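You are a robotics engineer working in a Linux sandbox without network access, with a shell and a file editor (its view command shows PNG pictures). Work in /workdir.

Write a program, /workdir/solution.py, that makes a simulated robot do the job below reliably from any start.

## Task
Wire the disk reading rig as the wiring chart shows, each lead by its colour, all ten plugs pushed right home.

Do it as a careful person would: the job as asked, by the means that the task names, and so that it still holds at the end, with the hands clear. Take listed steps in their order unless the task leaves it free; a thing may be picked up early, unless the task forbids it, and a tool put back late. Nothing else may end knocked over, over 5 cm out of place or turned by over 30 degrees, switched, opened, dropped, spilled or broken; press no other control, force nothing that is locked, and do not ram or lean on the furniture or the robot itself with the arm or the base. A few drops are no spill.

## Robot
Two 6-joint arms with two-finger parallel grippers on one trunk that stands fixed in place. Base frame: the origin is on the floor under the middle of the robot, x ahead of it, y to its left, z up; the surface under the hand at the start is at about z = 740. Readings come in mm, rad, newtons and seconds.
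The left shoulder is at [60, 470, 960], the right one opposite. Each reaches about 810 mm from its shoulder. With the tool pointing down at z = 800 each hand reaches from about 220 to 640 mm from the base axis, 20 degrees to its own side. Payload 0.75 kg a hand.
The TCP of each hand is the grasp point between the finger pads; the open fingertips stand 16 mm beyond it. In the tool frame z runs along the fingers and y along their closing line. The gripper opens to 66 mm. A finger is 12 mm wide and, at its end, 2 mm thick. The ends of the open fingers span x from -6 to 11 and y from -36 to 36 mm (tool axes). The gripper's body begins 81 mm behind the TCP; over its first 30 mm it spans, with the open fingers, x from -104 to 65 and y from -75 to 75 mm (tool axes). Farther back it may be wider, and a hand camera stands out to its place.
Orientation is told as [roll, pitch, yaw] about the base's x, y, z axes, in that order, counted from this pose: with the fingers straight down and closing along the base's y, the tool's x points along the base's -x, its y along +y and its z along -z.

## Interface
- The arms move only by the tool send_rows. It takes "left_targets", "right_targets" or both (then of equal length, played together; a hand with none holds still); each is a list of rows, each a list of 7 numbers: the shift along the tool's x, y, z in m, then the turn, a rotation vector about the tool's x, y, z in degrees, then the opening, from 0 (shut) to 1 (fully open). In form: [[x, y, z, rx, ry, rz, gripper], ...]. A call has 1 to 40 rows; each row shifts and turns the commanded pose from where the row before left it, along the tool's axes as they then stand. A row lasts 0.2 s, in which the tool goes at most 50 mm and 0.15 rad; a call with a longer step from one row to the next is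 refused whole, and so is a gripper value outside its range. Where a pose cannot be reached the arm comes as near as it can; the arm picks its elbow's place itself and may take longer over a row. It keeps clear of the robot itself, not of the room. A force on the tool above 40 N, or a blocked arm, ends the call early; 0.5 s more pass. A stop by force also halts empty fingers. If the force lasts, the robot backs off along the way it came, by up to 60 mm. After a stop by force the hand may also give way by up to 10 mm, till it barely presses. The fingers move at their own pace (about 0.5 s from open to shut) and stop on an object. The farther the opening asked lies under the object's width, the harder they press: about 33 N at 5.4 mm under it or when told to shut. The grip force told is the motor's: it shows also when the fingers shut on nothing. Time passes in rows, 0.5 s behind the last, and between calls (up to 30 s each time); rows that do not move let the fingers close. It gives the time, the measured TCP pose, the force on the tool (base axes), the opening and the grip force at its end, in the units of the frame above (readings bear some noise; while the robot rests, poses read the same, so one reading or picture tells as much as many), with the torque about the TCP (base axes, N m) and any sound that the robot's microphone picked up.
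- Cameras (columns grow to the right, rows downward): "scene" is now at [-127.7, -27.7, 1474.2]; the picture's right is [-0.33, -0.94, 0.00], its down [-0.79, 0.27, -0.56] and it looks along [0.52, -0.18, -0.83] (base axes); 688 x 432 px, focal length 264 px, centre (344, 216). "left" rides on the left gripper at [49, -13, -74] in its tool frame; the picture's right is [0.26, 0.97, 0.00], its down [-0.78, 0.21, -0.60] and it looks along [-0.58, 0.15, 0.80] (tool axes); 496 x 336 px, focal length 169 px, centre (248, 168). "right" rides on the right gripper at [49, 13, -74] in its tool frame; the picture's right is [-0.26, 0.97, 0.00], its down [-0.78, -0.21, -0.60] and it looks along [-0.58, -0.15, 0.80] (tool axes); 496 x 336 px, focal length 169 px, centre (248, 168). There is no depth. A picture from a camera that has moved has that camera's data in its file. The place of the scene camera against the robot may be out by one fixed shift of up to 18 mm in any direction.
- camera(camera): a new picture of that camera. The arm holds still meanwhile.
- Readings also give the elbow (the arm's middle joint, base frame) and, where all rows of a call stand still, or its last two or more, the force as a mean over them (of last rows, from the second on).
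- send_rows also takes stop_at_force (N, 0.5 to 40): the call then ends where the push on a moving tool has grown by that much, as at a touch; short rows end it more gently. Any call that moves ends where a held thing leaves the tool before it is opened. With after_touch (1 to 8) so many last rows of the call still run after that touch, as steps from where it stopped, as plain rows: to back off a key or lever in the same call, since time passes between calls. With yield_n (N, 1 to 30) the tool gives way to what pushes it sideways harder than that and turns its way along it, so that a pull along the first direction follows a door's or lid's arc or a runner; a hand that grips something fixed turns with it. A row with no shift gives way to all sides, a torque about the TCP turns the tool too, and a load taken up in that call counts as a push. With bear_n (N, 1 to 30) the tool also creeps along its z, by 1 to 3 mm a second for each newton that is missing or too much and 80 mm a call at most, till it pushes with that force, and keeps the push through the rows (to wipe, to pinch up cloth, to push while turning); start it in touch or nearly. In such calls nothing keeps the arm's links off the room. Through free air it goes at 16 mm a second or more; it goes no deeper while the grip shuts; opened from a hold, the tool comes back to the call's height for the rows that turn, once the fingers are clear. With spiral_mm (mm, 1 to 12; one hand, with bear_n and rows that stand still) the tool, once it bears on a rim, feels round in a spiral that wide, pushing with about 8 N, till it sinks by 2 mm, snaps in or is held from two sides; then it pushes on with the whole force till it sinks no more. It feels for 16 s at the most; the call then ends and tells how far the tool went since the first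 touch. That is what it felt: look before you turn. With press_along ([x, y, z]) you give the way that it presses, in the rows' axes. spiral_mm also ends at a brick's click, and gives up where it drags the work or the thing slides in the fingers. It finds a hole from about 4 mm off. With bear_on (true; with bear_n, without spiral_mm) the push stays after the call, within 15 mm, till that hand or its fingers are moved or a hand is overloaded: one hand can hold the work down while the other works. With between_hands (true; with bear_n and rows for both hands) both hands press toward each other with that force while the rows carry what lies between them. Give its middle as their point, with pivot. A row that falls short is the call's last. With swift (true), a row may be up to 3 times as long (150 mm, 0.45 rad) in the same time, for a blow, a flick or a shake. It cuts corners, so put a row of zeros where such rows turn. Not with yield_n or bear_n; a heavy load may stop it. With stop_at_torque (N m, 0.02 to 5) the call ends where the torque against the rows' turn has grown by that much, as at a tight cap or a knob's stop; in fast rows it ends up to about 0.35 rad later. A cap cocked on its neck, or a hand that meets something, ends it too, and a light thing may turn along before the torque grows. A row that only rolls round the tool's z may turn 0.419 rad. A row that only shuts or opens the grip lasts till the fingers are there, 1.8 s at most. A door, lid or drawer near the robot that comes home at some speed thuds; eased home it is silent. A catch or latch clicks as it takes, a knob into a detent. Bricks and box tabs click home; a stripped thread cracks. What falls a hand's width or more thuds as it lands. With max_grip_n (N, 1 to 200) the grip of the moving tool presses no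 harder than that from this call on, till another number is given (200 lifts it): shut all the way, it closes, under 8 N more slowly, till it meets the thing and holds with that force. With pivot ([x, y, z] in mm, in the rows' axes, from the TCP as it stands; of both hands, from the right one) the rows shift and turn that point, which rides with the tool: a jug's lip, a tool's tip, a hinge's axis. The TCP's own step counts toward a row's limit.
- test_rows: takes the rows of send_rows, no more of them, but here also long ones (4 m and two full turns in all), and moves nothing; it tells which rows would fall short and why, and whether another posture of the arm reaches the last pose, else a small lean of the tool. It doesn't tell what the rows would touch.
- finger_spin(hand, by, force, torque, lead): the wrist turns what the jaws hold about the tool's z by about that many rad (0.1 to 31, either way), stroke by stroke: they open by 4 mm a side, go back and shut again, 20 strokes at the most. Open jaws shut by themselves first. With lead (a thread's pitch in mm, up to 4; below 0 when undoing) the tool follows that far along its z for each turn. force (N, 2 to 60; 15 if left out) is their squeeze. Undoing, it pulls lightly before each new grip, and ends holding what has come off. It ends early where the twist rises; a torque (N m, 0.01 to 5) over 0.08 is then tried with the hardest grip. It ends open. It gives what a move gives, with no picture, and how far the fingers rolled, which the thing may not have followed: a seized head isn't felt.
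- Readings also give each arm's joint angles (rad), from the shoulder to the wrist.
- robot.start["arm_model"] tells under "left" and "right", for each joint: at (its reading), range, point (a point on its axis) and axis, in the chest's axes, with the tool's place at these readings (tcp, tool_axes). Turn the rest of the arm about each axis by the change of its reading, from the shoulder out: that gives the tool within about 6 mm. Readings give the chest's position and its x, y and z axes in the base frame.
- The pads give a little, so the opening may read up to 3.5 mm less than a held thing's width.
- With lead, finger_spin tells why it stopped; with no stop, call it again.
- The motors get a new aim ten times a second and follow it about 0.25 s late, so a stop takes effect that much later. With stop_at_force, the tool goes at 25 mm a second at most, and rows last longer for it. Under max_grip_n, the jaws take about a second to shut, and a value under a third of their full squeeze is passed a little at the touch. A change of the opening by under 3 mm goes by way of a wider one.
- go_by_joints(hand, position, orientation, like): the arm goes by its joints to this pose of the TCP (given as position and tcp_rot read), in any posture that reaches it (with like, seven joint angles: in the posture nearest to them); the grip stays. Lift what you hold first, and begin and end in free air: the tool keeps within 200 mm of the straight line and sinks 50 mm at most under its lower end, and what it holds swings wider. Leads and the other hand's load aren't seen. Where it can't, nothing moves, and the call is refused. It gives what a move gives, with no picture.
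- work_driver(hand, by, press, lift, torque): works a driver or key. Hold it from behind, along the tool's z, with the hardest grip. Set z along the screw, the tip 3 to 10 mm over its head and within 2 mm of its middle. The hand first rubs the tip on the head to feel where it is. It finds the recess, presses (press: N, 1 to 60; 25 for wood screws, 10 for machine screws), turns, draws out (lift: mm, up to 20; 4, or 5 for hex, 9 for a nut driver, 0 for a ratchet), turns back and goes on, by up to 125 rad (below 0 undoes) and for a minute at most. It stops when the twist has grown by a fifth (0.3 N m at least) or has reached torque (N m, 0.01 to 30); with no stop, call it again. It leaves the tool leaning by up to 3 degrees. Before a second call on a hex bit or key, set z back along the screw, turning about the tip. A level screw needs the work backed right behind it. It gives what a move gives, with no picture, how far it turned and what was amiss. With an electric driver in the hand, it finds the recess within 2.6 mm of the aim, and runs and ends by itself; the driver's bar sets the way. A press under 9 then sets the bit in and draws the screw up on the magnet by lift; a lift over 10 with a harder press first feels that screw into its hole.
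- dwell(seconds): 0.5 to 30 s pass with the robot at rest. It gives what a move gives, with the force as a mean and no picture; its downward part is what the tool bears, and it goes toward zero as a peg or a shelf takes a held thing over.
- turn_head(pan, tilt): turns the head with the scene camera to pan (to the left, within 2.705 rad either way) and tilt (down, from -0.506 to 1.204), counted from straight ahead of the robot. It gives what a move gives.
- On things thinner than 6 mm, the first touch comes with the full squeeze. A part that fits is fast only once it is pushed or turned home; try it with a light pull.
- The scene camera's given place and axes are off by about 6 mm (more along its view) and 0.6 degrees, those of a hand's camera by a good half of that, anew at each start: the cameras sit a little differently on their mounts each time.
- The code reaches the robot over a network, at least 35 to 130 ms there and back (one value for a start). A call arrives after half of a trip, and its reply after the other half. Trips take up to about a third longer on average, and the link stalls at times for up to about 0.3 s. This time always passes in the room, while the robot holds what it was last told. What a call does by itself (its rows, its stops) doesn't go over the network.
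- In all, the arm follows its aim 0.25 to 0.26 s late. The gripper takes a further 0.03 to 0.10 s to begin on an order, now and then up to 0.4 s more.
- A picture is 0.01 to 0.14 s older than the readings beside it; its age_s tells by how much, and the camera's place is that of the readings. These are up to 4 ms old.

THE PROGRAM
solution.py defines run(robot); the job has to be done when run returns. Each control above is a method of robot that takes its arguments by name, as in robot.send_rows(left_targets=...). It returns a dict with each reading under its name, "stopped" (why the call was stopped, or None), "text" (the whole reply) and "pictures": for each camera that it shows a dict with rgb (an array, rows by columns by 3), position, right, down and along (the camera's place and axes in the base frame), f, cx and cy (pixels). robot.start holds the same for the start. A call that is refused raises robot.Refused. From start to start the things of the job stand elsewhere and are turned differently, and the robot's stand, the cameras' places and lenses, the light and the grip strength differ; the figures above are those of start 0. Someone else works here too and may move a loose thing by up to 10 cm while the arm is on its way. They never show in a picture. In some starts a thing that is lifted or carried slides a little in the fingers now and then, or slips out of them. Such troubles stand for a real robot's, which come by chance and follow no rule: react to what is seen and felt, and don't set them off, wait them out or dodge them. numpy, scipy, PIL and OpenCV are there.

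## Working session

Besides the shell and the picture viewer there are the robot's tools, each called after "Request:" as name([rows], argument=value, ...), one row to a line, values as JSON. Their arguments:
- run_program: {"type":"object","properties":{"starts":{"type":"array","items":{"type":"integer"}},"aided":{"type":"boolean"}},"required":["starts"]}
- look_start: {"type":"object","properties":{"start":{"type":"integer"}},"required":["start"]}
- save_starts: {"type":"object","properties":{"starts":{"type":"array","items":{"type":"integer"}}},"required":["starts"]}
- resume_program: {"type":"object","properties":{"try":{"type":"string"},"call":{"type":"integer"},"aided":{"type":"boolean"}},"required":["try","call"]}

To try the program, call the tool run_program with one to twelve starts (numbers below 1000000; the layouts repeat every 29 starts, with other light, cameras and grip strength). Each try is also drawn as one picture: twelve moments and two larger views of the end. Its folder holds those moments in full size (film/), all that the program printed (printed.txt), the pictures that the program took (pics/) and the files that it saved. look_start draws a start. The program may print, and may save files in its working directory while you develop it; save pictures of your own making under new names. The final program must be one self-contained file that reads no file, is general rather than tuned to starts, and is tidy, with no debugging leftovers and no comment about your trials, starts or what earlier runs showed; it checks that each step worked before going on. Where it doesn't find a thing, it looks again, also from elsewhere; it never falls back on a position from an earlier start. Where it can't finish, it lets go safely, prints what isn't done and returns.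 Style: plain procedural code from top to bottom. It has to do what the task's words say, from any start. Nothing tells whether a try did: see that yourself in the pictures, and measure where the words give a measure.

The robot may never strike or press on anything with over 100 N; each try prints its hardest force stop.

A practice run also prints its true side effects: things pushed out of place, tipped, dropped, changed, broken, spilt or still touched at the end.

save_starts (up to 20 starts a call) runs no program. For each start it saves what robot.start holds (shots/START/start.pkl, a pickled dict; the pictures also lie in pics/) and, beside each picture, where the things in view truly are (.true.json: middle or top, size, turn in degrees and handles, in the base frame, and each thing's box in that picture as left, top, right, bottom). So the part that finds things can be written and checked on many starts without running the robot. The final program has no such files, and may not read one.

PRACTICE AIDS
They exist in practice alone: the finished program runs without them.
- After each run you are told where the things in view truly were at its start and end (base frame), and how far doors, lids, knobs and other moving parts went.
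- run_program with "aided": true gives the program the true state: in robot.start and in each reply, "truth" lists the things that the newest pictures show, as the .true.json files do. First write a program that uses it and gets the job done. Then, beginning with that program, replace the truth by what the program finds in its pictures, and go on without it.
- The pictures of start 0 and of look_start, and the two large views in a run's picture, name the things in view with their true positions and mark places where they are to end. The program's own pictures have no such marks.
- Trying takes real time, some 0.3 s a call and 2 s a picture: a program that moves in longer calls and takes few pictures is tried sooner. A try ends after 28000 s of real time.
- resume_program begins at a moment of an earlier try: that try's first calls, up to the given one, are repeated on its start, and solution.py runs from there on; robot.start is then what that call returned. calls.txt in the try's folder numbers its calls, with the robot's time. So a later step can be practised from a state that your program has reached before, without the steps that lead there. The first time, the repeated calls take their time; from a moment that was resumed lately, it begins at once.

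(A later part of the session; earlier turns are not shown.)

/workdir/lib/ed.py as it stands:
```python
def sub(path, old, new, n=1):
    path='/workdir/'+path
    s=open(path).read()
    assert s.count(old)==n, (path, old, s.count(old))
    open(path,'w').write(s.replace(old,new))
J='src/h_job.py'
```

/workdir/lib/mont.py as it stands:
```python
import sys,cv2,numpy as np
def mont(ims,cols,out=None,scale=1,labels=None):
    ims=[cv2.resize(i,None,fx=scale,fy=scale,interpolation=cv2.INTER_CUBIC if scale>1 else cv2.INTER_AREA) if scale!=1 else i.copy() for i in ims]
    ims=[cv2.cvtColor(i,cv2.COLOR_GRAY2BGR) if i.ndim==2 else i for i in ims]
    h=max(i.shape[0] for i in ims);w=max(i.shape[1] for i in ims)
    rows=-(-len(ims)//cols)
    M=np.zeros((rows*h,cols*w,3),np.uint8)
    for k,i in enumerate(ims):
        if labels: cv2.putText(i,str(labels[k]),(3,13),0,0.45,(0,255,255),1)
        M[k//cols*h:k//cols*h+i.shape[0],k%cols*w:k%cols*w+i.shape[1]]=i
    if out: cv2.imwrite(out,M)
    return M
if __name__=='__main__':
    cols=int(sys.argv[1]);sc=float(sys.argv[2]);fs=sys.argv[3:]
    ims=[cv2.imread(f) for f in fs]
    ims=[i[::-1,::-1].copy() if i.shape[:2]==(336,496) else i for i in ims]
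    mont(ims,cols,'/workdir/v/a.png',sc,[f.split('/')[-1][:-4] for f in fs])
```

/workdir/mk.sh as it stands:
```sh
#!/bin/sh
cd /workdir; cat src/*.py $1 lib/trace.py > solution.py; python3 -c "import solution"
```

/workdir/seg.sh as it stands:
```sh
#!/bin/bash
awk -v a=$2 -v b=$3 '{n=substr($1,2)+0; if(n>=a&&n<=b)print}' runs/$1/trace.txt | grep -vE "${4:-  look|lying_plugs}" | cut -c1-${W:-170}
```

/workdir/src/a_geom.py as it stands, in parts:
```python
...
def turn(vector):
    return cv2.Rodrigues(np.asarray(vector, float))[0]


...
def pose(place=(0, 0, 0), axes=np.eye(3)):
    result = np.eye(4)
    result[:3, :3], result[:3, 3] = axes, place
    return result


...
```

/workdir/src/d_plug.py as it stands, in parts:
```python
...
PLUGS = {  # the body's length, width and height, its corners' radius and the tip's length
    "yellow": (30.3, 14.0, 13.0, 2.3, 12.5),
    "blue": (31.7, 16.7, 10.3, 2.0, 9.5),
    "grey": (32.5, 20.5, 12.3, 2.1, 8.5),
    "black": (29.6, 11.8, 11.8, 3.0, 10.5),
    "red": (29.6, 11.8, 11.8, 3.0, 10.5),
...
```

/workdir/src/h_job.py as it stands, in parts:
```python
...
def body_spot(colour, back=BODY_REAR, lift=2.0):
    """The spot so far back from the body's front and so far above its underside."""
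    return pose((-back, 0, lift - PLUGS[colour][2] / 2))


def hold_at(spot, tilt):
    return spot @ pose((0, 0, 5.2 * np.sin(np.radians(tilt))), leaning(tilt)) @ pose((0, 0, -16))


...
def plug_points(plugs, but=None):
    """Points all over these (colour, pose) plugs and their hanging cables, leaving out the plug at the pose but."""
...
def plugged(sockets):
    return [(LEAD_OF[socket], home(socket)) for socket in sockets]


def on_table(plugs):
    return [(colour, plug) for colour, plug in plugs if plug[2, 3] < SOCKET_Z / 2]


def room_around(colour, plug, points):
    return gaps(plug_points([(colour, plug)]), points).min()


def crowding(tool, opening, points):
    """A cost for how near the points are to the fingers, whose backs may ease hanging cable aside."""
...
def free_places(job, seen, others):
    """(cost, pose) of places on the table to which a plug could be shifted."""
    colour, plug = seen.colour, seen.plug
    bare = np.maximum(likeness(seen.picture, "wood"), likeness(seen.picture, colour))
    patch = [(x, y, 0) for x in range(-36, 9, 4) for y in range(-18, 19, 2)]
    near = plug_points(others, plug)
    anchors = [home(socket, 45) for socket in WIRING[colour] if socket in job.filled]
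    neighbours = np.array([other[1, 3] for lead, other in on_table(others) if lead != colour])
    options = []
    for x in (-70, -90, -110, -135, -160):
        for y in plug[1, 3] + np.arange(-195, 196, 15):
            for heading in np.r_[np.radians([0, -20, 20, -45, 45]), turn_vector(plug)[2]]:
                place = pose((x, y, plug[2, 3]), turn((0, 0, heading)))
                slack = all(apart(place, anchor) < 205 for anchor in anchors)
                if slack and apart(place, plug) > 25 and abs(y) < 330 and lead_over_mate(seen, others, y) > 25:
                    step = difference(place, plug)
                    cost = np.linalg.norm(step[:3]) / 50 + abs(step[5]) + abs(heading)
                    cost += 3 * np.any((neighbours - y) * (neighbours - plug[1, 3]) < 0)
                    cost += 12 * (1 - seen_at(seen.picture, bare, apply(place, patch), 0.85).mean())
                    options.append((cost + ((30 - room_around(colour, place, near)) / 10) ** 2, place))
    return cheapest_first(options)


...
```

```bash
cd /workdir && cat > t.py <<'E'
exec(open('lib/dev.py').read())
for c,x,y,a,s in (('grey',-56,-123,-5,'computer 19 V'),('grey',-65.7,-131,-11,'computer 19 V'),('grey',-70,-122,20,'computer 19 V'),('grey',-70,-118,18,'computer 19 V'),('yellow',-89,73,-10,'computer FAST')):
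    plug=pose((x,y,6),turn((0,0,np.radians(a))));h=plug_points(plugged([s]))
    print(c,crowding(plug@hold_at(body_spot(c,15),24),PLUGS[c][1]+8,h),room_around(c,plug,h))
E
python3 t.py; W=150 ./seg.sh 023_start131 180 290 '  look|lying_plugs|UNLOC|settle  |cable_aside|set_down|check_hold|REPLY the|push|in_socket|links_to' | head -20
```

```text
grey 4.986661053944642 18.86309160946532
grey 4.004327260895195 18.410215139414618
grey 0.9394416266576284 26.077132076568716
grey 2.9148769415234916 21.75990117587283
yellow 5.193337591925663 14.93562563094177
[180 295s] untwist MOVE True
[183 298s] survey black 2 (([-39.2 -56.9 4.8], pic183, cover 0, 7), ([ -92.5 -173.5 -27.9], pic183, cover 0, 3)) 
[183 298s] choose_grip black R tilt 24 back 15 open 25 lift 2.0 [-39.2 -56.9 4.8] computer 19 V
[192 311s] grip black [ 0.3 0. 0.8 0. -0.1 0. ] width 10.90 (1.00, 0.96) q [ 1.4 -0.5 0.7]
[201 324s] plug_in computer 19 V OK
[206 330s] survey black 1 (([ -88.9 -179.6 -32.9], pic206, cover 0, 4)) 
[206 330s] choose_grip black R tilt 24 back 15 open 25 lift 2.0 [ -88.9 -179.6 -32.9] supply 19 V
[215 342s] grip black [ 1.2 0. 0.1 0. -0.2 0. ] width 10.90 (1.00, 0.96) q [ 1.8 -0.6 0.8]
[224 358s] plug_in supply 19 V OK
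[233 370s] survey grey 2 (([-99.5 37.8 43.7], pic233, cover 0, 4), ([ -47.5 -130. -14.8], pic229, cover 0, 5)) 
[235 374s] choose_grip grey R tilt 21 back 15 open 34 lift 1.9 [-99.5 37.8 43.7] computer VIDEO
[243 386s] grip grey [ 1. 0. -0. 0. 0.7 0. ] width 19.90 (1.00, 0.97) q [ 1.3 -0.2 0.6]
[258 406s] plug_in computer VIDEO OK
[263 411s] survey grey 1 (([ -44.9 -129.6 -22.6], pic263, cover 0, 9)) 
[263 411s] choose_grip grey R tilt 24 back 15 open 34 lift 2.0 [ -44.9 -129.6 -22.6] screen VIDEO
[272 422s] grip grey [-0.5 0. 0.3 0. -0. 0. ] width 19.90 (1.00, 0.96) q [ 1.5 -0.6 0.8]
[282 437s] plug_in screen VIDEO OK
```

```bash
cd /workdir && cat > e.py <<'E'
exec(open('lib/ed.py').read())
sub(J,'''    neighbours = np.array([other[1, 3] for lead, other in on_table(others) if lead != colour])
''','')
sub(J,'''                    cost += 3 * np.any((neighbours - y) * (neighbours - plug[1, 3]) < 0)
''','')
E
python3 e.py; ./mk.sh; diff -r old/src_022 src | head -150
```

```text
diff -r old/src_022/h_job.py src/h_job.py
91c91
<     """A cost for how near the points are to the wedge that the fingers fill. Their backs may ease hanging cable aside."""
---
>     """A cost for how near the points are to the fingers, whose backs may ease hanging cable aside."""
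145a146,149
> def clutter_between_fingers(seen, back, opening):
>     return clutter_in(seen, seen.plug, -back - 9, -back + 7, opening / 2 + 3)
> 
> 
152c156
<             clutter = clutter_in(seen, seen.plug, -back - 9, -back + 7, opening / 2 + 3)
---
>             clutter = clutter_between_fingers(seen, back, opening)
326,327c330,340
< def view_from(arm, x, y, z, lean=16, back=0):
<     """A picture with the hand as near to that place and lean as it gets, and so many mm back for each degree."""
---
> def viewpoint(arm, x, y, z, lean=16, back=0):
>     """The tool's pose as near to that place and lean as the arm gets, and so many mm back for each degree."""
>     tilts = sorted((0, 8, 16, 26, 34), key=lambda tilt: abs(tilt - lean))
>     for aside, tilt in product((0, 20, 40, 70, 110, 160, 240), tilts):
>         tool = pose((x - min(aside, 40) - back * tilt, y + aside * SIDE[arm.name], z), leaning(tilt))
>         if strain(arm, tool) < 2:
>             return tool
>     return true_pose(arm)
> 
> 
> def view_from(arm, x, y, z, **how):
330,335c343
<     for aside in range(0, 400, 20):
<         for tilt in sorted((0, 8, 16, 26, 34), key=lambda tilt: abs(tilt - lean)):
<             tool = pose((x - min(aside, 40) - back * tilt, y + aside * SIDE[arm.name], z), leaning(tilt))
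<             if strain(arm, tool) < 2:
<                 travel(arm, tool, 180)
<                 return look(arm)
---
>     travel(arm, viewpoint(arm, x, y, z, **how), 180)
340c348
<     """A picture from that place by the hand on that side, or by the one at work if it is near enough."""
---
>     """A picture from that place by the hand on that side, or by the one at work if it gets near enough."""
342c350,352
<     for arm in sorted(job.arms, key=lambda a: 160 * a.parked - side * SIDE[a.name]):
---
>     for _, arm in cheapest_first(
>             (160 * arm.parked - side * SIDE[arm.name] + 4 * abs(viewpoint(arm, x, y, z, **how)[1, 3] - y), arm)
>             for arm in job.arms):
376c386
<     found = sorted(found, key=lambda entry: -entry[0])[:count]
---
>     found = sorted([entry for entry in found if entry[0] > 0.25], key=lambda entry: -entry[0])[:count]
427,429c437,439
<     """Look into a socket, from the sides too if no plug shows. Gives the plug's pose or None."""
<     for aside in (0, 35, -35):
<         plug = in_socket(view(job, -55, SOCKETS[socket][0] + aside, 98), socket)
---
>     """Look into a socket, from other places too if no plug shows. Gives the plug's pose or None."""
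>     for x, aside, z in ((-55, 0, 98), (-55, 14, 98), (-55, -14, 98), (-80, 0, 120)):
>         plug = in_socket(view(job, x, SOCKETS[socket][0] + aside, z), socket)
489c499
< def grip(arm, colour, plug, hold, opening):
---
> def grip(arm, colour, plug, hold, opening, only_if_clear=False):
506a517,519
>         if only_if_clear and above > 2:
>             if clutter_between_fingers(study(picture, colour, plug), -apply(hold, (0, 0, 16))[0], opening) > 40:
>                 return None
596c609
<     """Lay a plug that has crossed over a lead's left strand back into its loop, or first widen that to the right.
---
>     """Widen a lead's narrow loop to the right, or lay a plug that has crossed over its left strand back into it.
604,607c617,623
<     inside = [(cost, place) for cost, place in free_places(job, crossing, others) if (crossing.plug - place)[0, 3] < 40
<               and encloses(loop, place[:3, 3]) and room_around(crossing.colour, place, near) > 15]
<     wider = [(cost, place) for cost, place in free_places(job, right, others) if 50 < (right.plug - place)[1, 3] < 95]
<     for seen, places in ((crossing, inside), (right, wider)):
---
>     inside = [(cost, room_around(crossing.colour, place, near), place)
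>               for cost, place in free_places(job, crossing, others)
>               if (crossing.plug - place)[0, 3] < 40 and encloses(loop, place[:3, 3])]
>     inside = cheapest_first((cost + max(0, 18 - room), place) for cost, room, place in inside if room > 12)
>     wider = [(cost, place) for cost, place in free_places(job, right, others)
>              if 50 < (right.plug - place)[1, 3] < 95 and apart(right.plug, lower[0].plug) < 100]
>     for seen, places in ((right, wider), (crossing, inside)):
624c640
<             if not any(lies_under(seen, colour) for seen in upper):
---
>             if other not in job.twisted and not any(lies_under(seen, colour) for seen in upper):
627a644
>                 job.twisted.add(other)
727c744
<     held = grip(arm, colour, plug, hold, opening)
---
>     held = grip(arm, colour, plug, hold, opening, only_if_clear=job.shifts[colour] < 3)
731a749
>     job.shifts[colour] = 0
789d806
<         job.shifts[colour] = 0
795c812
<     steps = dict.fromkeys(WIRING, 14)
---
>     steps = dict.fromkeys(WIRING, 18)
806c823
<         arms=[new_arm(robot, name) for name in HANDS], filled=set(), home=set(),
---
>         arms=[new_arm(robot, name) for name in HANDS], filled=set(), home=set(), twisted=set(),
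```

Request:
run_program(starts=[192,221,250,130,159,160,132,97,106,116,152,70])

```text
start 192: the program crashed; ended at 53 s after 33 calls; force stops 0; side effects: rig red lead b is still touched; picture: runs/024_start192/film.png
truly, at the start (base frame, mm): yellow network lead middle [372.0, 306.0, 743.0]; yellow network plug middle [478.0, 322.0, 746.0], turned -95.0 degrees; yellow network plug middle [473.0, 270.0, 746.0], turned -95.0 degrees; blue data lead middle [373.0, 145.0, 744.0]; blue data plug middle [466.0, 201.0, 745.0], turned -74.0 degrees; blue data plug middle [473.0, 150.0, 745.0], turned -72.0 degrees; grey video lead middle [385.0, 118.0, 743.0]; grey video plug middle [489.0, 99.0, 746.0], turned -114.0 degrees; grey video plug middle [467.0, 52.0, 746.0], turned -115.0 degrees; black power lead middle [349.0, -38.0, 745.0]; black power plug middle [436.0, 2.0, 746.0], turned -89.0 degrees; black power plug middle [437.0, -50.0, 746.0], turned -89.0 degrees; red power lead middle [273.0, -109.0, 740.0]; red power plug middle [368.0, -64.0, 746.0], turned -79.0 degrees; red power plug middle [378.0, -115.0, 746.0], turned -79.0 degrees
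truly, at the end (base frame, mm): yellow network lead middle [372.0, 306.0, 743.0]; yellow network plug middle [478.0, 322.0, 746.0], turned -95.0 degrees; yellow network plug middle [473.0, 270.0, 746.0], turned -95.0 degrees; blue data lead middle [373.0, 145.0, 744.0]; blue data plug middle [466.0, 201.0, 745.0], turned -74.0 degrees; blue data plug middle [473.0, 150.0, 745.0], turned -72.0 degrees; grey video lead middle [385.0, 118.0, 743.0]; grey video plug middle [489.0, 99.0, 746.0], turned -114.0 degrees; grey video plug middle [467.0, 52.0, 746.0], turned -115.0 degrees; black power lead middle [349.0, -37.0, 745.0]; black power plug middle [436.0, 2.0, 746.0], turned -89.0 degrees; black power plug middle [437.0, -49.0, 746.0], turned -91.0 degrees; red power lead middle [273.0, -109.0, 740.0]; red power plug middle [368.0, -64.0, 746.0], turned -79.0 degrees; red power plug middle [378.0, -115.0, 746.0], turned -78.0 degrees
Traceback (most recent call last):
  File "solution.py", line 1881, in run
    try: _run(_Proxy(robot))
         ~~~~^^^^^^^^^^^^^^^
  File "solution.py", line 1783, in run
    wire_leads(job)
    ~~~~~~~~~~^^^^^
  File "solution.py", line 1771, in wire_leads
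    steps[due[0]] = steps[due[0]] - 1 if work_on(job, due[0]) else 0
                                         ~~~~~~~^^^^^^^^^^^^^
  File "solution.py", line 1759, in work_on
    take_to_socket(job, *choice)
    ~~~~~~~~~~~~~~^^^^^^^^^^^^^^
  File "solution.py", line 1697, in take_to_socket
    held = grip(arm, colour, plug, hold, opening, only_if_clear=job.shifts[colour] < 3)
  File "solution.py", line 1842, in g
    r=f(*a,**k);t=show(r,pre,*a,**k)
                  ~~~~^^^^^^^^^^^^^^
TypeError: <lambda>() got an unexpected keyword argument 'only_if_clear'

start 221: the program crashed; ended at 53 s after 34 calls; force stops 0; side effects: rig red lead b is still touched; picture: runs/024_start221/film.png
truly, at the start (base frame, mm): yellow network lead middle [372.0, 306.0, 743.0]; yellow network plug middle [478.0, 322.0, 746.0], turned -95.0 degrees; yellow network plug middle [473.0, 270.0, 746.0], turned -95.0 degrees; blue data lead middle [373.0, 145.0, 744.0]; blue data plug middle [466.0, 201.0, 745.0], turned -74.0 degrees; blue data plug middle [473.0, 150.0, 745.0], turned -72.0 degrees; grey video lead middle [385.0, 118.0, 743.0]; grey video plug middle [489.0, 99.0, 746.0], turned -114.0 degrees; grey video plug middle [467.0, 52.0, 746.0], turned -115.0 degrees; black power lead middle [349.0, -38.0, 745.0]; black power plug middle [436.0, 2.0, 746.0], turned -89.0 degrees; black power plug middle [437.0, -50.0, 746.0], turned -89.0 degrees; red power lead middle [273.0, -109.0, 740.0]; red power plug middle [368.0, -64.0, 746.0], turned -79.0 degrees; red power plug middle [378.0, -115.0, 746.0], turned -79.0 degrees
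truly, at the end (base frame, mm): yellow network lead middle [372.0, 306.0, 743.0]; yellow network plug middle [478.0, 322.0, 746.0], turned -95.0 degrees; yellow network plug middle [473.0, 270.0, 746.0], turned -95.0 degrees; blue data lead middle [373.0, 145.0, 744.0]; blue data plug middle [466.0, 201.0, 745.0], turned -74.0 degrees; blue data plug middle [473.0, 150.0, 745.0], turned -72.0 degrees; grey video lead middle [385.0, 118.0, 743.0]; grey video plug middle [489.0, 99.0, 746.0], turned -114.0 degrees; grey video plug middle [467.0, 52.0, 746.0], turned -115.0 degrees; black power lead middle [349.0, -37.0, 745.0]; black power plug middle [436.0, 2.0, 746.0], turned -89.0 degrees; black power plug middle [437.0, -50.0, 746.0], turned -91.0 degrees; red power lead middle [273.0, -110.0, 740.0]; red power plug middle [368.0, -64.0, 746.0], turned -79.0 degrees; red power plug middle [378.0, -117.0, 746.0], turned -80.0 degrees
Traceback (most recent call last):
  File "solution.py", line 1881, in run
    try: _run(_Proxy(robot))
         ~~~~^^^^^^^^^^^^^^^
  File "solution.py", line 1783, in run
    wire_leads(job)
    ~~~~~~~~~~^^^^^
  File "solution.py", line 1771, in wire_leads
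    steps[due[0]] = steps[due[0]] - 1 if work_on(job, due[0]) else 0
                                         ~~~~~~~^^^^^^^^^^^^^
  File "solution.py", line 1759, in work_on
    take_to_socket(job, *choice)
    ~~~~~~~~~~~~~~^^^^^^^^^^^^^^
  File "solution.py", line 1697, in take_to_socket
    held = grip(arm, colour, plug, hold, opening, only_if_clear=job.shifts[colour] < 3)
  File "solution.py", line 1842, in g
    r=f(*a,**k);t=show(r,pre,*a,**k)
                  ~~~~^^^^^^^^^^^^^^
TypeError: <lambda>() got an unexpected keyword argument 'only_if_clear'

start 250: the program crashed; ended at 54 s after 34 calls; force stops 0; side effects: rig red lead b is still touched; picture: runs/024_start250/film.png
truly, at the start (base frame, mm): yellow network lead middle [372.0, 306.0, 743.0]; yellow network plug middle [478.0, 322.0, 746.0], turned -95.0 degrees; yellow network plug middle [473.0, 270.0, 746.0], turned -95.0 degrees; blue data lead middle [373.0, 145.0, 744.0]; blue data plug middle [466.0, 201.0, 745.0], turned -74.0 degrees; blue data plug middle [473.0, 150.0, 745.0], turned -72.0 degrees; grey video lead middle [385.0, 118.0, 743.0]; grey video plug middle [489.0, 99.0, 746.0], turned -114.0 degrees; grey video plug middle [467.0, 52.0, 746.0], turned -115.0 degrees; black power lead middle [349.0, -38.0, 745.0]; black power plug middle [436.0, 2.0, 746.0], turned -89.0 degrees; black power plug middle [437.0, -50.0, 746.0], turned -89.0 degrees; red power lead middle [273.0, -109.0, 740.0]; red power plug middle [368.0, -64.0, 746.0], turned -79.0 degrees; red power plug middle [378.0, -115.0, 746.0], turned -79.0 degrees
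truly, at the end (base frame, mm): yellow network lead middle [372.0, 306.0, 743.0]; yellow network plug middle [478.0, 322.0, 746.0], turned -95.0 degrees; yellow network plug middle [473.0, 270.0, 746.0], turned -95.0 degrees; blue data lead middle [373.0, 145.0, 744.0]; blue data plug middle [466.0, 201.0, 745.0], turned -74.0 degrees; blue data plug middle [473.0, 150.0, 745.0], turned -72.0 degrees; grey video lead middle [385.0, 118.0, 743.0]; grey video plug middle [489.0, 99.0, 746.0], turned -114.0 degrees; grey video plug middle [467.0, 52.0, 746.0], turned -115.0 degrees; black power lead middle [349.0, -37.0, 745.0]; black power plug middle [436.0, 2.0, 746.0], turned -89.0 degrees; black power plug middle [437.0, -50.0, 746.0], turned -89.0 degrees; red power lead middle [273.0, -109.0, 740.0]; red power plug middle [368.0, -64.0, 746.0], turned -78.0 degrees; red power plug middle [378.0, -114.0, 746.0], turned -78.0 degrees
Traceback (most recent call last):
  File "solution.py", line 1881, in run
    try: _run(_Proxy(robot))
         ~~~~^^^^^^^^^^^^^^^
  File "solution.py", line 1783, in run
    wire_leads(job)
    ~~~~~~~~~~^^^^^
  File "solution.py", line 1771, in wire_leads
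    steps[due[0]] = steps[due[0]] - 1 if work_on(job, due[0]) else 0
                                         ~~~~~~~^^^^^^^^^^^^^
  File "solution.py", line 1759, in work_on
    take_to_socket(job, *choice)
    ~~~~~~~~~~~~~~^^^^^^^^^^^^^^
  File "solution.py", line 1697, in take_to_socket
    held = grip(arm, colour, plug, hold, opening, only_if_clear=job.shifts[colour] < 3)
  File "solution.py", line 1842, in g
    r=f(*a,**k);t=show(r,pre,*a,**k)
                  ~~~~^^^^^^^^^^^^^^
TypeError: <lambda>() got an unexpected keyword argument 'only_if_clear'

start 130: the program crashed; ended at 47 s after 29 calls; force stops 0; side effects: rig red lead b is still touched; picture: runs/024_start130/film.png
truly, at the start (base frame, mm): yellow network lead middle [309.0, 260.0, 744.0]; yellow network plug middle [395.0, 323.0, 746.0], turned -66.0 degrees; yellow network plug middle [417.0, 274.0, 747.0], turned -69.0 degrees; blue data lead middle [388.0, 209.0, 743.0]; blue data plug middle [486.0, 246.0, 745.0], turned -84.0 degrees; blue data plug middle [492.0, 194.0, 745.0], turned -84.0 degrees; grey video lead middle [374.0, 53.0, 743.0]; grey video plug middle [450.0, 125.0, 746.0], turned -66.0 degrees; grey video plug middle [475.0, 78.0, 746.0], turned -58.0 degrees; black power lead middle [391.0, 42.0, 744.0]; black power plug middle [490.0, 9.0, 746.0], turned -124.0 degrees; black power plug middle [460.0, -41.0, 746.0], turned -127.0 degrees; red power lead middle [367.0, -176.0, 743.0]; red power plug middle [462.0, -130.0, 746.0], turned -78.0 degrees; red power plug middle [472.0, -180.0, 746.0], turned -78.0 degrees
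truly, at the end (base frame, mm): yellow network lead middle [309.0, 260.0, 744.0]; yellow network plug middle [395.0, 323.0, 746.0], turned -66.0 degrees; yellow network plug middle [417.0, 274.0, 747.0], turned -69.0 degrees; blue data lead middle [388.0, 209.0, 743.0]; blue data plug middle [486.0, 246.0, 745.0], turned -84.0 degrees; blue data plug middle [492.0, 194.0, 745.0], turned -84.0 degrees; grey video lead middle [374.0, 53.0, 743.0]; grey video plug middle [450.0, 125.0, 746.0], turned -66.0 degrees; grey video plug middle [475.0, 78.0, 746.0], turned -58.0 degrees; black power lead middle [391.0, 42.0, 744.0]; black power plug middle [490.0, 9.0, 746.0], turned -124.0 degrees; black power plug middle [460.0, -41.0, 746.0], turned -127.0 degrees; red power lead middle [367.0, -176.0, 743.0]; red power plug middle [462.0, -130.0, 746.0], turned -78.0 degrees; red power plug middle [472.0, -180.0, 746.0], turned -78.0 degrees; pink t-shirt middle [427.0, -606.0, 768.0], its own corners (two of the hem, then the upper outer ends) [[364.0, -588.0, 742.0], [393.0, -675.0, 742.0], [423.0, -702.0, 741.0], [383.0, -524.0, 741.0]], the middle of its top edge [527.0, -627.0, 742.0], 20% lying open
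Traceback (most recent call last):
  File "solution.py", line 1881, in run
    try: _run(_Proxy(robot))
         ~~~~^^^^^^^^^^^^^^^
  File "solution.py", line 1783, in run
    wire_leads(job)
    ~~~~~~~~~~^^^^^
  File "solution.py", line 1771, in wire_leads
    steps[due[0]] = steps[due[0]] - 1 if work_on(job, due[0]) else 0
                                         ~~~~~~~^^^^^^^^^^^^^
  File "solution.py", line 1759, in work_on
    take_to_socket(job, *choice)
    ~~~~~~~~~~~~~~^^^^^^^^^^^^^^
  File "solution.py", line 1697, in take_to_socket
    held = grip(arm, colour, plug, hold, opening, only_if_clear=job.shifts[colour] < 3)
  File "solution.py", line 1842, in g
    r=f(*a,**k);t=show(r,pre,*a,**k)
                  ~~~~^^^^^^^^^^^^^^
TypeError: <lambda>() got an unexpected keyword argument 'only_if_clear'

start 159: the program crashed; ended at 43 s after 27 calls; force stops 0; side effects: rig red lead b is still touched; picture: runs/024_start159/film.png
truly, at the start (base frame, mm): yellow network lead middle [309.0, 260.0, 744.0]; yellow network plug middle [395.0, 323.0, 746.0], turned -66.0 degrees; yellow network plug middle [417.0, 274.0, 747.0], turned -69.0 degrees; blue data lead middle [388.0, 209.0, 743.0]; blue data plug middle [486.0, 246.0, 745.0], turned -84.0 degrees; blue data plug middle [492.0, 194.0, 745.0], turned -84.0 degrees; grey video lead middle [374.0, 53.0, 743.0]; grey video plug middle [450.0, 125.0, 746.0], turned -66.0 degrees; grey video plug middle [475.0, 78.0, 746.0], turned -58.0 degrees; black power lead middle [391.0, 42.0, 744.0]; black power plug middle [490.0, 9.0, 746.0], turned -124.0 degrees; black power plug middle [460.0, -41.0, 746.0], turned -127.0 degrees; red power lead middle [367.0, -176.0, 743.0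]; red power plug middle [462.0, -130.0, 746.0], turned -78.0 degrees; red power plug middle [472.0, -180.0, 746.0], turned -78.0 degrees
truly, at the end (base frame, mm): yellow network lead middle [309.0, 260.0, 744.0]; yellow network plug middle [395.0, 323.0, 746.0], turned -66.0 degrees; yellow network plug middle [417.0, 274.0, 747.0], turned -69.0 degrees; blue data lead middle [388.0, 209.0, 743.0]; blue data plug middle [486.0, 246.0, 745.0], turned -84.0 degrees; blue data plug middle [492.0, 194.0, 745.0], turned -84.0 degrees; grey video lead middle [374.0, 53.0, 743.0]; grey video plug middle [450.0, 125.0, 746.0], turned -66.0 degrees; grey video plug middle [475.0, 78.0, 746.0], turned -58.0 degrees; black power lead middle [391.0, 42.0, 744.0]; black power plug middle [490.0, 9.0, 746.0], turned -124.0 degrees; black power plug middle [460.0, -41.0, 746.0], turned -127.0 degrees; red power lead middle [367.0, -176.0, 743.0]; red power plug middle [462.0, -130.0, 746.0], turned -78.0 degrees; red power plug middle [472.0, -180.0, 746.0], turned -78.0 degrees; pink t-shirt middle [427.0, -606.0, 768.0], its own corners (two of the hem, then the upper outer ends) [[364.0, -588.0, 742.0], [393.0, -675.0, 742.0], [423.0, -702.0, 741.0], [383.0, -524.0, 741.0]], the middle of its top edge [527.0, -627.0, 742.0], 20% lying open
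Traceback (most recent call last):
  File "solution.py", line 1881, in run
    try: _run(_Proxy(robot))
         ~~~~^^^^^^^^^^^^^^^
  File "solution.py", line 1783, in run
    wire_leads(job)
    ~~~~~~~~~~^^^^^
  File "solution.py", line 1771, in wire_leads
    steps[due[0]] = steps[due[0]] - 1 if work_on(job, due[0]) else 0
                                         ~~~~~~~^^^^^^^^^^^^^
  File "solution.py", line 1759, in work_on
    take_to_socket(job, *choice)
    ~~~~~~~~~~~~~~^^^^^^^^^^^^^^
  File "solution.py", line 1697, in take_to_socket
    held = grip(arm, colour, plug, hold, opening, only_if_clear=job.shifts[colour] < 3)
  File "solution.py", line 1842, in g
    r=f(*a,**k);t=show(r,pre,*a,**k)
                  ~~~~^^^^^^^^^^^^^^
TypeError: <lambda>() got an unexpected keyword argument 'only_if_clear'

start 160: the program crashed; ended at 46 s after 28 calls; force stops 0; side effects: rig red lead b is still touched; picture: runs/024_start160/film.png
truly, at the start (base frame, mm): yellow network lead middle [299.0, 206.0, 744.0]; yellow network plug middle [401.0, 246.0, 746.0], turned -83.0 degrees; yellow network plug middle [403.0, 196.0, 747.0], turned -80.0 degrees; blue data lead middle [326.0, 136.0, 744.0]; blue data plug middle [429.0, 157.0, 745.0], turned -93.0 degrees; blue data plug middle [427.0, 105.0, 745.0], turned -94.0 degrees; grey video lead middle [299.0, -43.0, 743.0]; grey video plug middle [384.0, 18.0, 746.0], turned -69.0 degrees; grey video plug middle [403.0, -30.0, 746.0], turned -69.0 degrees; black power lead middle [343.0, -84.0, 744.0]; black power plug middle [448.0, -72.0, 746.0], turned -98.0 degrees; black power plug middle [441.0, -124.0, 746.0], turned -98.0 degrees; red power lead middle [329.0, -297.0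, 743.0]; red power plug middle [417.0, -239.0, 746.0], turned -71.0 degrees; red power plug middle [434.0, -288.0, 746.0], turned -71.0 degrees
truly, at the end (base frame, mm): yellow network lead middle [299.0, 206.0, 744.0]; yellow network plug middle [401.0, 246.0, 746.0], turned -83.0 degrees; yellow network plug middle [403.0, 196.0, 747.0], turned -80.0 degrees; blue data lead middle [326.0, 136.0, 744.0]; blue data plug middle [429.0, 157.0, 745.0], turned -93.0 degrees; blue data plug middle [427.0, 105.0, 745.0], turned -94.0 degrees; grey video lead middle [299.0, -43.0, 743.0]; grey video plug middle [384.0, 18.0, 746.0], turned -69.0 degrees; grey video plug middle [403.0, -30.0, 746.0], turned -69.0 degrees; black power lead middle [343.0, -84.0, 744.0]; black power plug middle [448.0, -72.0, 746.0], turned -98.0 degrees; black power plug middle [441.0, -124.0, 746.0], turned -98.0 degrees; red power lead middle [329.0, -297.0, 743.0]; red power plug middle [417.0, -239.0, 746.0], turned -71.0 degrees; red power plug middle [434.0, -290.0, 746.0], turned -72.0 degrees; wiring chart middle [760.0, -94.0, 906.0], turned -81.0 degrees
Traceback (most recent call last):
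  File "solution.py", line 1881, in run
    try: _run(_Proxy(robot))
         ~~~~^^^^^^^^^^^^^^^
  File "solution.py", line 1783, in run
    wire_leads(job)
    ~~~~~~~~~~^^^^^
  File "solution.py", line 1771, in wire_leads
    steps[due[0]] = steps[due[0]] - 1 if work_on(job, due[0]) else 0
                                         ~~~~~~~^^^^^^^^^^^^^
  File "solution.py", line 1759, in work_on
    take_to_socket(job, *choice)
    ~~~~~~~~~~~~~~^^^^^^^^^^^^^^
  File "solution.py", line 1697, in take_to_socket
    held = grip(arm, colour, plug, hold, opening, only_if_clear=job.shifts[colour] < 3)
  File "solution.py", line 1842, in g
    r=f(*a,**k);t=show(r,pre,*a,**k)
                  ~~~~^^^^^^^^^^^^^^
TypeError: <lambda>() got an unexpected keyword argument 'only_if_clear'

start 132: the program crashed; ended at 47 s after 27 calls; force stops 0; side effects: rig red lead b is still touched; picture: runs/024_start132/film.png
truly, at the start (base frame, mm): yellow network lead middle [286.0, 185.0, 743.0]; yellow network plug middle [388.0, 150.0, 746.0], turned -123.0 degrees; yellow network plug middle [359.0, 106.0, 746.0], turned -123.0 degrees; blue data lead middle [297.0, 30.0, 743.0]; blue data plug middle [401.0, 44.0, 745.0], turned -96.0 degrees; blue data plug middle [395.0, -7.0, 745.0], turned -96.0 degrees; grey video lead middle [254.0, -58.0, 743.0]; grey video plug middle [359.0, -59.0, 746.0], turned -105.0 degrees; grey video plug middle [346.0, -109.0, 746.0], turned -105.0 degrees; black power lead middle [252.0, -186.0, 743.0]; black power plug middle [358.0, -186.0, 746.0], turned -104.0 degrees; black power plug middle [345.0, -236.0, 746.0], turned -104.0 degrees; red power lead middle [289.0, -373.0, 743.0]; red power plug middle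 [374.0, -311.0, 746.0], turned -69.0 degrees; red power plug middle [393.0, -360.0, 746.0], turned -69.0 degrees; wiring chart middle [700.0, 42.0, 906.0], turned -91.0 degrees
truly, at the end (base frame, mm): yellow network lead middle [286.0, 185.0, 743.0]; yellow network plug middle [388.0, 150.0, 746.0], turned -123.0 degrees; yellow network plug middle [359.0, 106.0, 746.0], turned -123.0 degrees; blue data lead middle [297.0, 30.0, 743.0]; blue data plug middle [401.0, 44.0, 745.0], turned -96.0 degrees; blue data plug middle [395.0, -7.0, 745.0], turned -96.0 degrees; grey video lead middle [254.0, -58.0, 743.0]; grey video plug middle [359.0, -59.0, 746.0], turned -105.0 degrees; grey video plug middle [346.0, -109.0, 746.0], turned -105.0 degrees; black power lead middle [252.0, -186.0, 743.0]; black power plug middle [358.0, -186.0, 746.0], turned -104.0 degrees; black power plug middle [345.0, -236.0, 746.0], turned -104.0 degrees; red power lead middle [289.0, -373.0, 743.0]; red power plug middle [374.0, -311.0, 746.0], turned -69.0 degrees; red power plug middle [393.0, -360.0, 746.0], turned -69.0 degrees; pink t-shirt middle [327.0, -756.0, 768.0], its own corners (two of the hem, then the upper outer ends) [[264.0, -738.0, 742.0], [293.0, -825.0, 742.0], [323.0, -852.0, 741.0], [283.0, -674.0, 741.0]], the middle of its top edge [427.0, -777.0, 742.0], 20% lying open
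Traceback (most recent call last):
  File "solution.py", line 1881, in run
    try: _run(_Proxy(robot))
         ~~~~^^^^^^^^^^^^^^^
  File "solution.py", line 1783, in run
    wire_leads(job)
    ~~~~~~~~~~^^^^^
  File "solution.py", line 1771, in wire_leads
    steps[due[0]] = steps[due[0]] - 1 if work_on(job, due[0]) else 0
                                         ~~~~~~~^^^^^^^^^^^^^
  File "solution.py", line 1759, in work_on
    take_to_socket(job, *choice)
    ~~~~~~~~~~~~~~^^^^^^^^^^^^^^
  File "solution.py", line 1697, in take_to_socket
    held = grip(arm, colour, plug, hold, opening, only_if_clear=job.shifts[colour] < 3)
  File "solution.py", line 1842, in g
    r=f(*a,**k);t=show(r,pre,*a,**k)
                  ~~~~^^^^^^^^^^^^^^
TypeError: <lambda>() got an unexpected keyword argument 'only_if_clear'

start 97: the program crashed; ended at 46 s after 26 calls; force stops 0; side effects: rig red lead a is still touched; picture: runs/024_start97/film.png
truly, at the start (base frame, mm): yellow network lead middle [319.0, 158.0, 743.0]; yellow network plug middle [386.0, 241.0, 746.0], turned -53.0 degrees; yellow network plug middle [417.0, 199.0, 746.0], turned -53.0 degrees; blue data lead middle [395.0, 48.0, 743.0]; blue data plug middle [478.0, 113.0, 745.0], turned -66.0 degrees; blue data plug middle [499.0, 65.0, 745.0], turned -66.0 degrees; grey video lead middle [371.0, -73.0, 744.0]; grey video plug middle [466.0, -27.0, 746.0], turned -78.0 degrees; grey video plug middle [476.0, -78.0, 746.0], turned -78.0 degrees; black power lead middle [334.0, -115.0, 743.0]; black power plug middle [439.0, -126.0, 746.0], turned -110.0 degrees; black power plug middle [421.0, -175.0, 746.0], turned -110.0 degrees; red power lead middle [395.0, -215.0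, 743.0]; red power plug middle [502.0, -235.0, 746.0], turned -122.0 degrees; red power plug middle [475.0, -279.0, 746.0], turned -122.0 degrees
truly, at the end (base frame, mm): yellow network lead middle [319.0, 158.0, 743.0]; yellow network plug middle [386.0, 241.0, 746.0], turned -53.0 degrees; yellow network plug middle [417.0, 199.0, 746.0], turned -53.0 degrees; blue data lead middle [395.0, 48.0, 743.0]; blue data plug middle [478.0, 113.0, 745.0], turned -66.0 degrees; blue data plug middle [499.0, 65.0, 745.0], turned -66.0 degrees; grey video lead middle [371.0, -73.0, 744.0]; grey video plug middle [466.0, -27.0, 746.0], turned -78.0 degrees; grey video plug middle [476.0, -78.0, 746.0], turned -78.0 degrees; black power lead middle [334.0, -115.0, 743.0]; black power plug middle [439.0, -126.0, 746.0], turned -110.0 degrees; black power plug middle [421.0, -175.0, 746.0], turned -110.0 degrees; red power lead middle [395.0, -215.0, 743.0]; red power plug middle [502.0, -235.0, 746.0], turned -122.0 degrees; red power plug middle [475.0, -279.0, 746.0], turned -122.0 degrees; wiring chart middle [773.0, -48.0, 906.0], turned -99.0 degrees
Traceback (most recent call last):
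  File "solution.py", line 1881, in run
    try: _run(_Proxy(robot))
         ~~~~^^^^^^^^^^^^^^^
  File "solution.py", line 1783, in run
    wire_leads(job)
    ~~~~~~~~~~^^^^^
  File "solution.py", line 1771, in wire_leads
    steps[due[0]] = steps[due[0]] - 1 if work_on(job, due[0]) else 0
                                         ~~~~~~~^^^^^^^^^^^^^
  File "solution.py", line 1759, in work_on
    take_to_socket(job, *choice)
    ~~~~~~~~~~~~~~^^^^^^^^^^^^^^
  File "solution.py", line 1697, in take_to_socket
    held = grip(arm, colour, plug, hold, opening, only_if_clear=job.shifts[colour] < 3)
  File "solution.py", line 1842, in g
    r=f(*a,**k);t=show(r,pre,*a,**k)
                  ~~~~^^^^^^^^^^^^^^
TypeError: <lambda>() got an unexpected keyword argument 'only_if_clear'

start 106: the program crashed; ended at 73 s after 46 calls; force stops 0; side effects: rig red lead b is still touched; picture: runs/024_start106/film.png
truly, at the start (base frame, mm): yellow network lead middle [297.0, 268.0, 743.0]; yellow network plug middle [404.0, 260.0, 746.0], turned -108.0 degrees; yellow network plug middle [388.0, 211.0, 746.0], turned -108.0 degrees; blue data lead middle [351.0, 96.0, 743.0]; blue data plug middle [436.0, 158.0, 745.0], turned -68.0 degrees; blue data plug middle [455.0, 110.0, 745.0], turned -68.0 degrees; grey video lead middle [345.0, -30.0, 743.0]; grey video plug middle [449.0, -13.0, 746.0], turned -95.0 degrees; grey video plug middle [445.0, -64.0, 746.0], turned -95.0 degrees; black power lead middle [271.0, -127.0, 744.0]; black power plug middle [367.0, -86.0, 746.0], turned -81.0 degrees; black power plug middle [376.0, -138.0, 746.0], turned -81.0 degrees; red power lead middle [315.0, -179.0, 743.0]; red power plug middle [414.0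, -217.0, 746.0], turned -125.0 degrees; red power plug middle [384.0, -259.0, 746.0], turned -125.0 degrees
truly, at the end (base frame, mm): yellow network lead middle [297.0, 268.0, 743.0]; yellow network plug middle [404.0, 260.0, 746.0], turned -108.0 degrees; yellow network plug middle [388.0, 211.0, 746.0], turned -108.0 degrees; blue data lead middle [351.0, 96.0, 743.0]; blue data plug middle [436.0, 158.0, 745.0], turned -68.0 degrees; blue data plug middle [455.0, 110.0, 745.0], turned -68.0 degrees; grey video lead middle [345.0, -30.0, 743.0]; grey video plug middle [449.0, -13.0, 746.0], turned -95.0 degrees; grey video plug middle [445.0, -64.0, 746.0], turned -95.0 degrees; black power lead middle [277.0, -64.0, 744.0]; black power plug middle [368.0, -66.0, 750.0], turned -117.0 degrees; black power plug middle [376.0, -132.0, 746.0], turned -112.0 degrees; red power lead middle [315.0, -179.0, 743.0]; red power plug middle [414.0, -217.0, 746.0], turned -125.0 degrees; red power plug middle [382.0, -261.0, 746.0], turned -124.0 degrees; pink t-shirt middle [377.0, -706.0, 768.0], its own corners (two of the hem, then the upper outer ends) [[314.0, -688.0, 742.0], [343.0, -775.0, 742.0], [373.0, -802.0, 741.0], [333.0, -624.0, 741.0]], the middle of its top edge [477.0, -727.0, 742.0], 20% lying open
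Traceback (most recent call last):
  File "solution.py", line 1881, in run
    try: _run(_Proxy(robot))
         ~~~~^^^^^^^^^^^^^^^
  File "solution.py", line 1783, in run
    wire_leads(job)
    ~~~~~~~~~~^^^^^
  File "solution.py", line 1771, in wire_leads
    steps[due[0]] = steps[due[0]] - 1 if work_on(job, due[0]) else 0
                                         ~~~~~~~^^^^^^^^^^^^^
  File "solution.py", line 1759, in work_on
    take_to_socket(job, *choice)
    ~~~~~~~~~~~~~~^^^^^^^^^^^^^^
  File "solution.py", line 1697, in take_to_socket
    held = grip(arm, colour, plug, hold, opening, only_if_clear=job.shifts[colour] < 3)
  File "solution.py", line 1842, in g
    r=f(*a,**k);t=show(r,pre,*a,**k)
                  ~~~~^^^^^^^^^^^^^^
TypeError: <lambda>() got an unexpected keyword argument 'only_if_clear'

start 116: the program crashed; ended at 45 s after 27 calls; force stops 0; side effects: rig red lead a is still touched; picture: runs/024_start116/film.png
truly, at the start (base frame, mm): yellow network lead middle [325.0, 156.0, 743.0]; yellow network plug middle [409.0, 222.0, 746.0], turned -66.0 degrees; yellow network plug middle [430.0, 175.0, 746.0], turned -65.0 degrees; blue data lead middle [266.0, 102.0, 744.0]; blue data plug middle [371.0, 109.0, 745.0], turned -99.0 degrees; blue data plug middle [362.0, 58.0, 745.0], turned -101.0 degrees; grey video lead middle [353.0, -65.0, 746.0]; grey video plug middle [432.0, 7.0, 746.0], turned -62.0 degrees; grey video plug middle [457.0, -39.0, 746.0], turned -62.0 degrees; black power lead middle [299.0, -75.0, 743.0]; black power plug middle [401.0, -101.0, 746.0], turned -119.0 degrees; black power plug middle [376.0, -147.0, 746.0], turned -119.0 degrees; red power lead middle [290.0, -202.0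, 743.0]; red power plug middle [388.0, -241.0, 746.0], turned -126.0 degrees; red power plug middle [357.0, -283.0, 746.0], turned -126.0 degrees
truly, at the end (base frame, mm): yellow network lead middle [325.0, 156.0, 743.0]; yellow network plug middle [409.0, 222.0, 746.0], turned -66.0 degrees; yellow network plug middle [430.0, 175.0, 746.0], turned -65.0 degrees; blue data lead middle [266.0, 102.0, 744.0]; blue data plug middle [371.0, 109.0, 745.0], turned -99.0 degrees; blue data plug middle [362.0, 58.0, 745.0], turned -101.0 degrees; grey video lead middle [353.0, -65.0, 746.0]; grey video plug middle [432.0, 7.0, 746.0], turned -62.0 degrees; grey video plug middle [457.0, -39.0, 746.0], turned -62.0 degrees; black power lead middle [299.0, -75.0, 743.0]; black power plug middle [401.0, -101.0, 746.0], turned -119.0 degrees; black power plug middle [376.0, -147.0, 746.0], turned -119.0 degrees; red power lead middle [290.0, -202.0, 743.0]; red power plug middle [389.0, -241.0, 746.0], turned -126.0 degrees; red power plug middle [357.0, -283.0, 746.0], turned -126.0 degrees
Traceback (most recent call last):
  File "solution.py", line 1881, in run
    try: _run(_Proxy(robot))
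         ~~~~^^^^^^^^^^^^^^^
  File "solution.py", line 1783, in run
    wire_leads(job)
    ~~~~~~~~~~^^^^^
  File "solution.py", line 1771, in wire_leads
    steps[due[0]] = steps[due[0]] - 1 if work_on(job, due[0]) else 0
                                         ~~~~~~~^^^^^^^^^^^^^
  File "solution.py", line 1759, in work_on
    take_to_socket(job, *choice)
    ~~~~~~~~~~~~~~^^^^^^^^^^^^^^
  File "solution.py", line 1697, in take_to_socket
    held = grip(arm, colour, plug, hold, opening, only_if_clear=job.shifts[colour] < 3)
  File "solution.py", line 1842, in g
    r=f(*a,**k);t=show(r,pre,*a,**k)
                  ~~~~^^^^^^^^^^^^^^
TypeError: <lambda>() got an unexpected keyword argument 'only_if_clear'

start 152: the program crashed; ended at 112 s after 68 calls; force stops 0; side effects: rig red lead a is still touched; picture: runs/024_start152/film.png
truly, at the start (base frame, mm): yellow network lead middle [350.0, 179.0, 744.0]; yellow network plug middle [459.0, 210.0, 746.0], turned -87.0 degrees; yellow network plug middle [449.0, 153.0, 747.0], turned -88.0 degrees; blue data lead middle [363.0, 98.0, 744.0]; blue data plug middle [461.0, 111.0, 745.0], turned -99.0 degrees; blue data plug middle [466.0, 62.0, 745.0], turned -98.0 degrees; grey video lead middle [363.0, -94.0, 743.0]; grey video plug middle [435.0, -18.0, 746.0], turned -58.0 degrees; grey video plug middle [463.0, -62.0, 746.0], turned -58.0 degrees; black power lead middle [354.0, -192.0, 744.0]; black power plug middle [455.0, -157.0, 746.0], turned -84.0 degrees; black power plug middle [457.0, -208.0, 746.0], turned -86.0 degrees; red power lead middle [383.0, -264.0, 743.0]; red power plug middle [489.0, -256.0, 746.0], turned -99.0 degrees; red power plug middle [479.0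, -307.0, 746.0], turned -100.0 degrees
truly, at the end (base frame, mm): yellow network lead middle [350.0, 179.0, 744.0]; yellow network plug middle [459.0, 210.0, 746.0], turned -87.0 degrees; yellow network plug middle [449.0, 153.0, 747.0], turned -88.0 degrees; blue data lead middle [363.0, 98.0, 744.0]; blue data plug middle [461.0, 111.0, 745.0], turned -99.0 degrees; blue data plug middle [466.0, 62.0, 745.0], turned -98.0 degrees; grey video lead middle [363.0, -94.0, 743.0]; grey video plug middle [435.0, -18.0, 746.0], turned -58.0 degrees; grey video plug middle [463.0, -62.0, 746.0], turned -58.0 degrees; black power lead middle [352.0, -139.0, 745.0]; black power plug middle [468.0, -160.0, 746.0], turned -111.0 degrees; black power plug middle [425.0, -193.0, 746.0], turned -104.0 degrees; red power lead middle [383.0, -264.0, 743.0]; red power plug middle [488.0, -257.0, 746.0], turned -98.0 degrees; red power plug middle [479.0, -307.0, 746.0], turned -100.0 degrees; wiring chart middle [806.0, -83.0, 906.0], turned -88.0 degrees
Traceback (most recent call last):
  File "solution.py", line 1881, in run
    try: _run(_Proxy(robot))
         ~~~~^^^^^^^^^^^^^^^
  File "solution.py", line 1783, in run
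    wire_leads(job)
    ~~~~~~~~~~^^^^^
  File "solution.py", line 1771, in wire_leads
    steps[due[0]] = steps[due[0]] - 1 if work_on(job, due[0]) else 0
                                         ~~~~~~~^^^^^^^^^^^^^
  File "solution.py", line 1759, in work_on
    take_to_socket(job, *choice)
    ~~~~~~~~~~~~~~^^^^^^^^^^^^^^
  File "solution.py", line 1697, in take_to_socket
    held = grip(arm, colour, plug, hold, opening, only_if_clear=job.shifts[colour] < 3)
  File "solution.py", line 1842, in g
    r=f(*a,**k);t=show(r,pre,*a,**k)
                  ~~~~^^^^^^^^^^^^^^
TypeError: <lambda>() got an unexpected keyword argument 'only_if_clear'

start 70: the program crashed; ended at 45 s after 27 calls; force stops 0; side effects: rig red lead b is still touched; picture: runs/024_start70/film.png
truly, at the start (base frame, mm): yellow network lead middle [322.0, 352.0, 743.0]; yellow network plug middle [425.0, 324.0, 746.0], turned -119.0 degrees; yellow network plug middle [400.0, 279.0, 746.0], turned -119.0 degrees; blue data lead middle [321.0, 95.0, 743.0]; blue data plug middle [406.0, 157.0, 745.0], turned -68.0 degrees; blue data plug middle [425.0, 109.0, 745.0], turned -70.0 degrees; grey video lead middle [321.0, 35.0, 745.0]; grey video plug middle [423.0, 54.0, 746.0], turned -95.0 degrees; grey video plug middle [421.0, 2.0, 746.0], turned -93.0 degrees; black power lead middle [346.0, -105.0, 743.0]; black power plug middle [438.0, -54.0, 746.0], turned -76.0 degrees; black power plug middle [451.0, -105.0, 746.0], turned -75.0 degrees; red power lead middle [285.0, -154.0, 744.0]; red power plug middle [390.0, -164.0, 746.0], turned -110.0 degrees; red power plug middle [373.0, -213.0, 746.0], turned -110.0 degrees; wiring chart middle [760.0, 120.0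, 906.0], turned -84.0 degrees
truly, at the end (base frame, mm): yellow network lead middle [322.0, 352.0, 743.0]; yellow network plug middle [425.0, 324.0, 746.0], turned -119.0 degrees; yellow network plug middle [400.0, 279.0, 746.0], turned -119.0 degrees; blue data lead middle [321.0, 95.0, 743.0]; blue data plug middle [406.0, 157.0, 745.0], turned -68.0 degrees; blue data plug middle [425.0, 109.0, 745.0], turned -70.0 degrees; grey video lead middle [321.0, 35.0, 745.0]; grey video plug middle [423.0, 54.0, 746.0], turned -95.0 degrees; grey video plug middle [421.0, 2.0, 746.0], turned -93.0 degrees; black power lead middle [346.0, -105.0, 743.0]; black power plug middle [438.0, -54.0, 746.0], turned -76.0 degrees; black power plug middle [451.0, -105.0, 746.0], turned -75.0 degrees; red power lead middle [285.0, -154.0, 744.0]; red power plug middle [390.0, -164.0, 746.0], turned -110.0 degrees; red power plug middle [372.0, -215.0, 746.0], turned -110.0 degrees; pink t-shirt middle [377.0, -656.0, 768.0], its own corners (two of the hem, then the upper outer ends) [[314.0, -638.0, 742.0], [343.0, -725.0, 742.0], [373.0, -752.0, 741.0], [333.0, -573.0, 741.0]], the middle of its top edge [477.0, -676.0, 742.0], 20% lying open
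Traceback (most recent call last):
  File "solution.py", line 1881, in run
    try: _run(_Proxy(robot))
         ~~~~^^^^^^^^^^^^^^^
  File "solution.py", line 1783, in run
    wire_leads(job)
    ~~~~~~~~~~^^^^^
  File "solution.py", line 1771, in wire_leads
    steps[due[0]] = steps[due[0]] - 1 if work_on(job, due[0]) else 0
                                         ~~~~~~~^^^^^^^^^^^^^
  File "solution.py", line 1759, in work_on
    take_to_socket(job, *choice)
    ~~~~~~~~~~~~~~^^^^^^^^^^^^^^
  File "solution.py", line 1697, in take_to_socket
    held = grip(arm, colour, plug, hold, opening, only_if_clear=job.shifts[colour] < 3)
  File "solution.py", line 1842, in g
    r=f(*a,**k);t=show(r,pre,*a,**k)
                  ~~~~^^^^^^^^^^^^^^
TypeError: <lambda>() got an unexpected keyword argument 'only_if_clear'
```

```bash
cd /workdir && sed -i "s/r=f(\*a,\*\*k);t=show(r,pre,\*a,\*\*k)/r=f(*a,**k);t=show(r,pre,*a)/" lib/trace.py && grep -n 't=show' lib/trace.py && ./mk.sh && rm -rf runs/024_*/log.pkl; df -h /workdir | tail -1
```

```text
47:        r=f(*a,**k);t=show(r,pre,*a)
/dev/vda        252G  8.7G   73G  11% /
```

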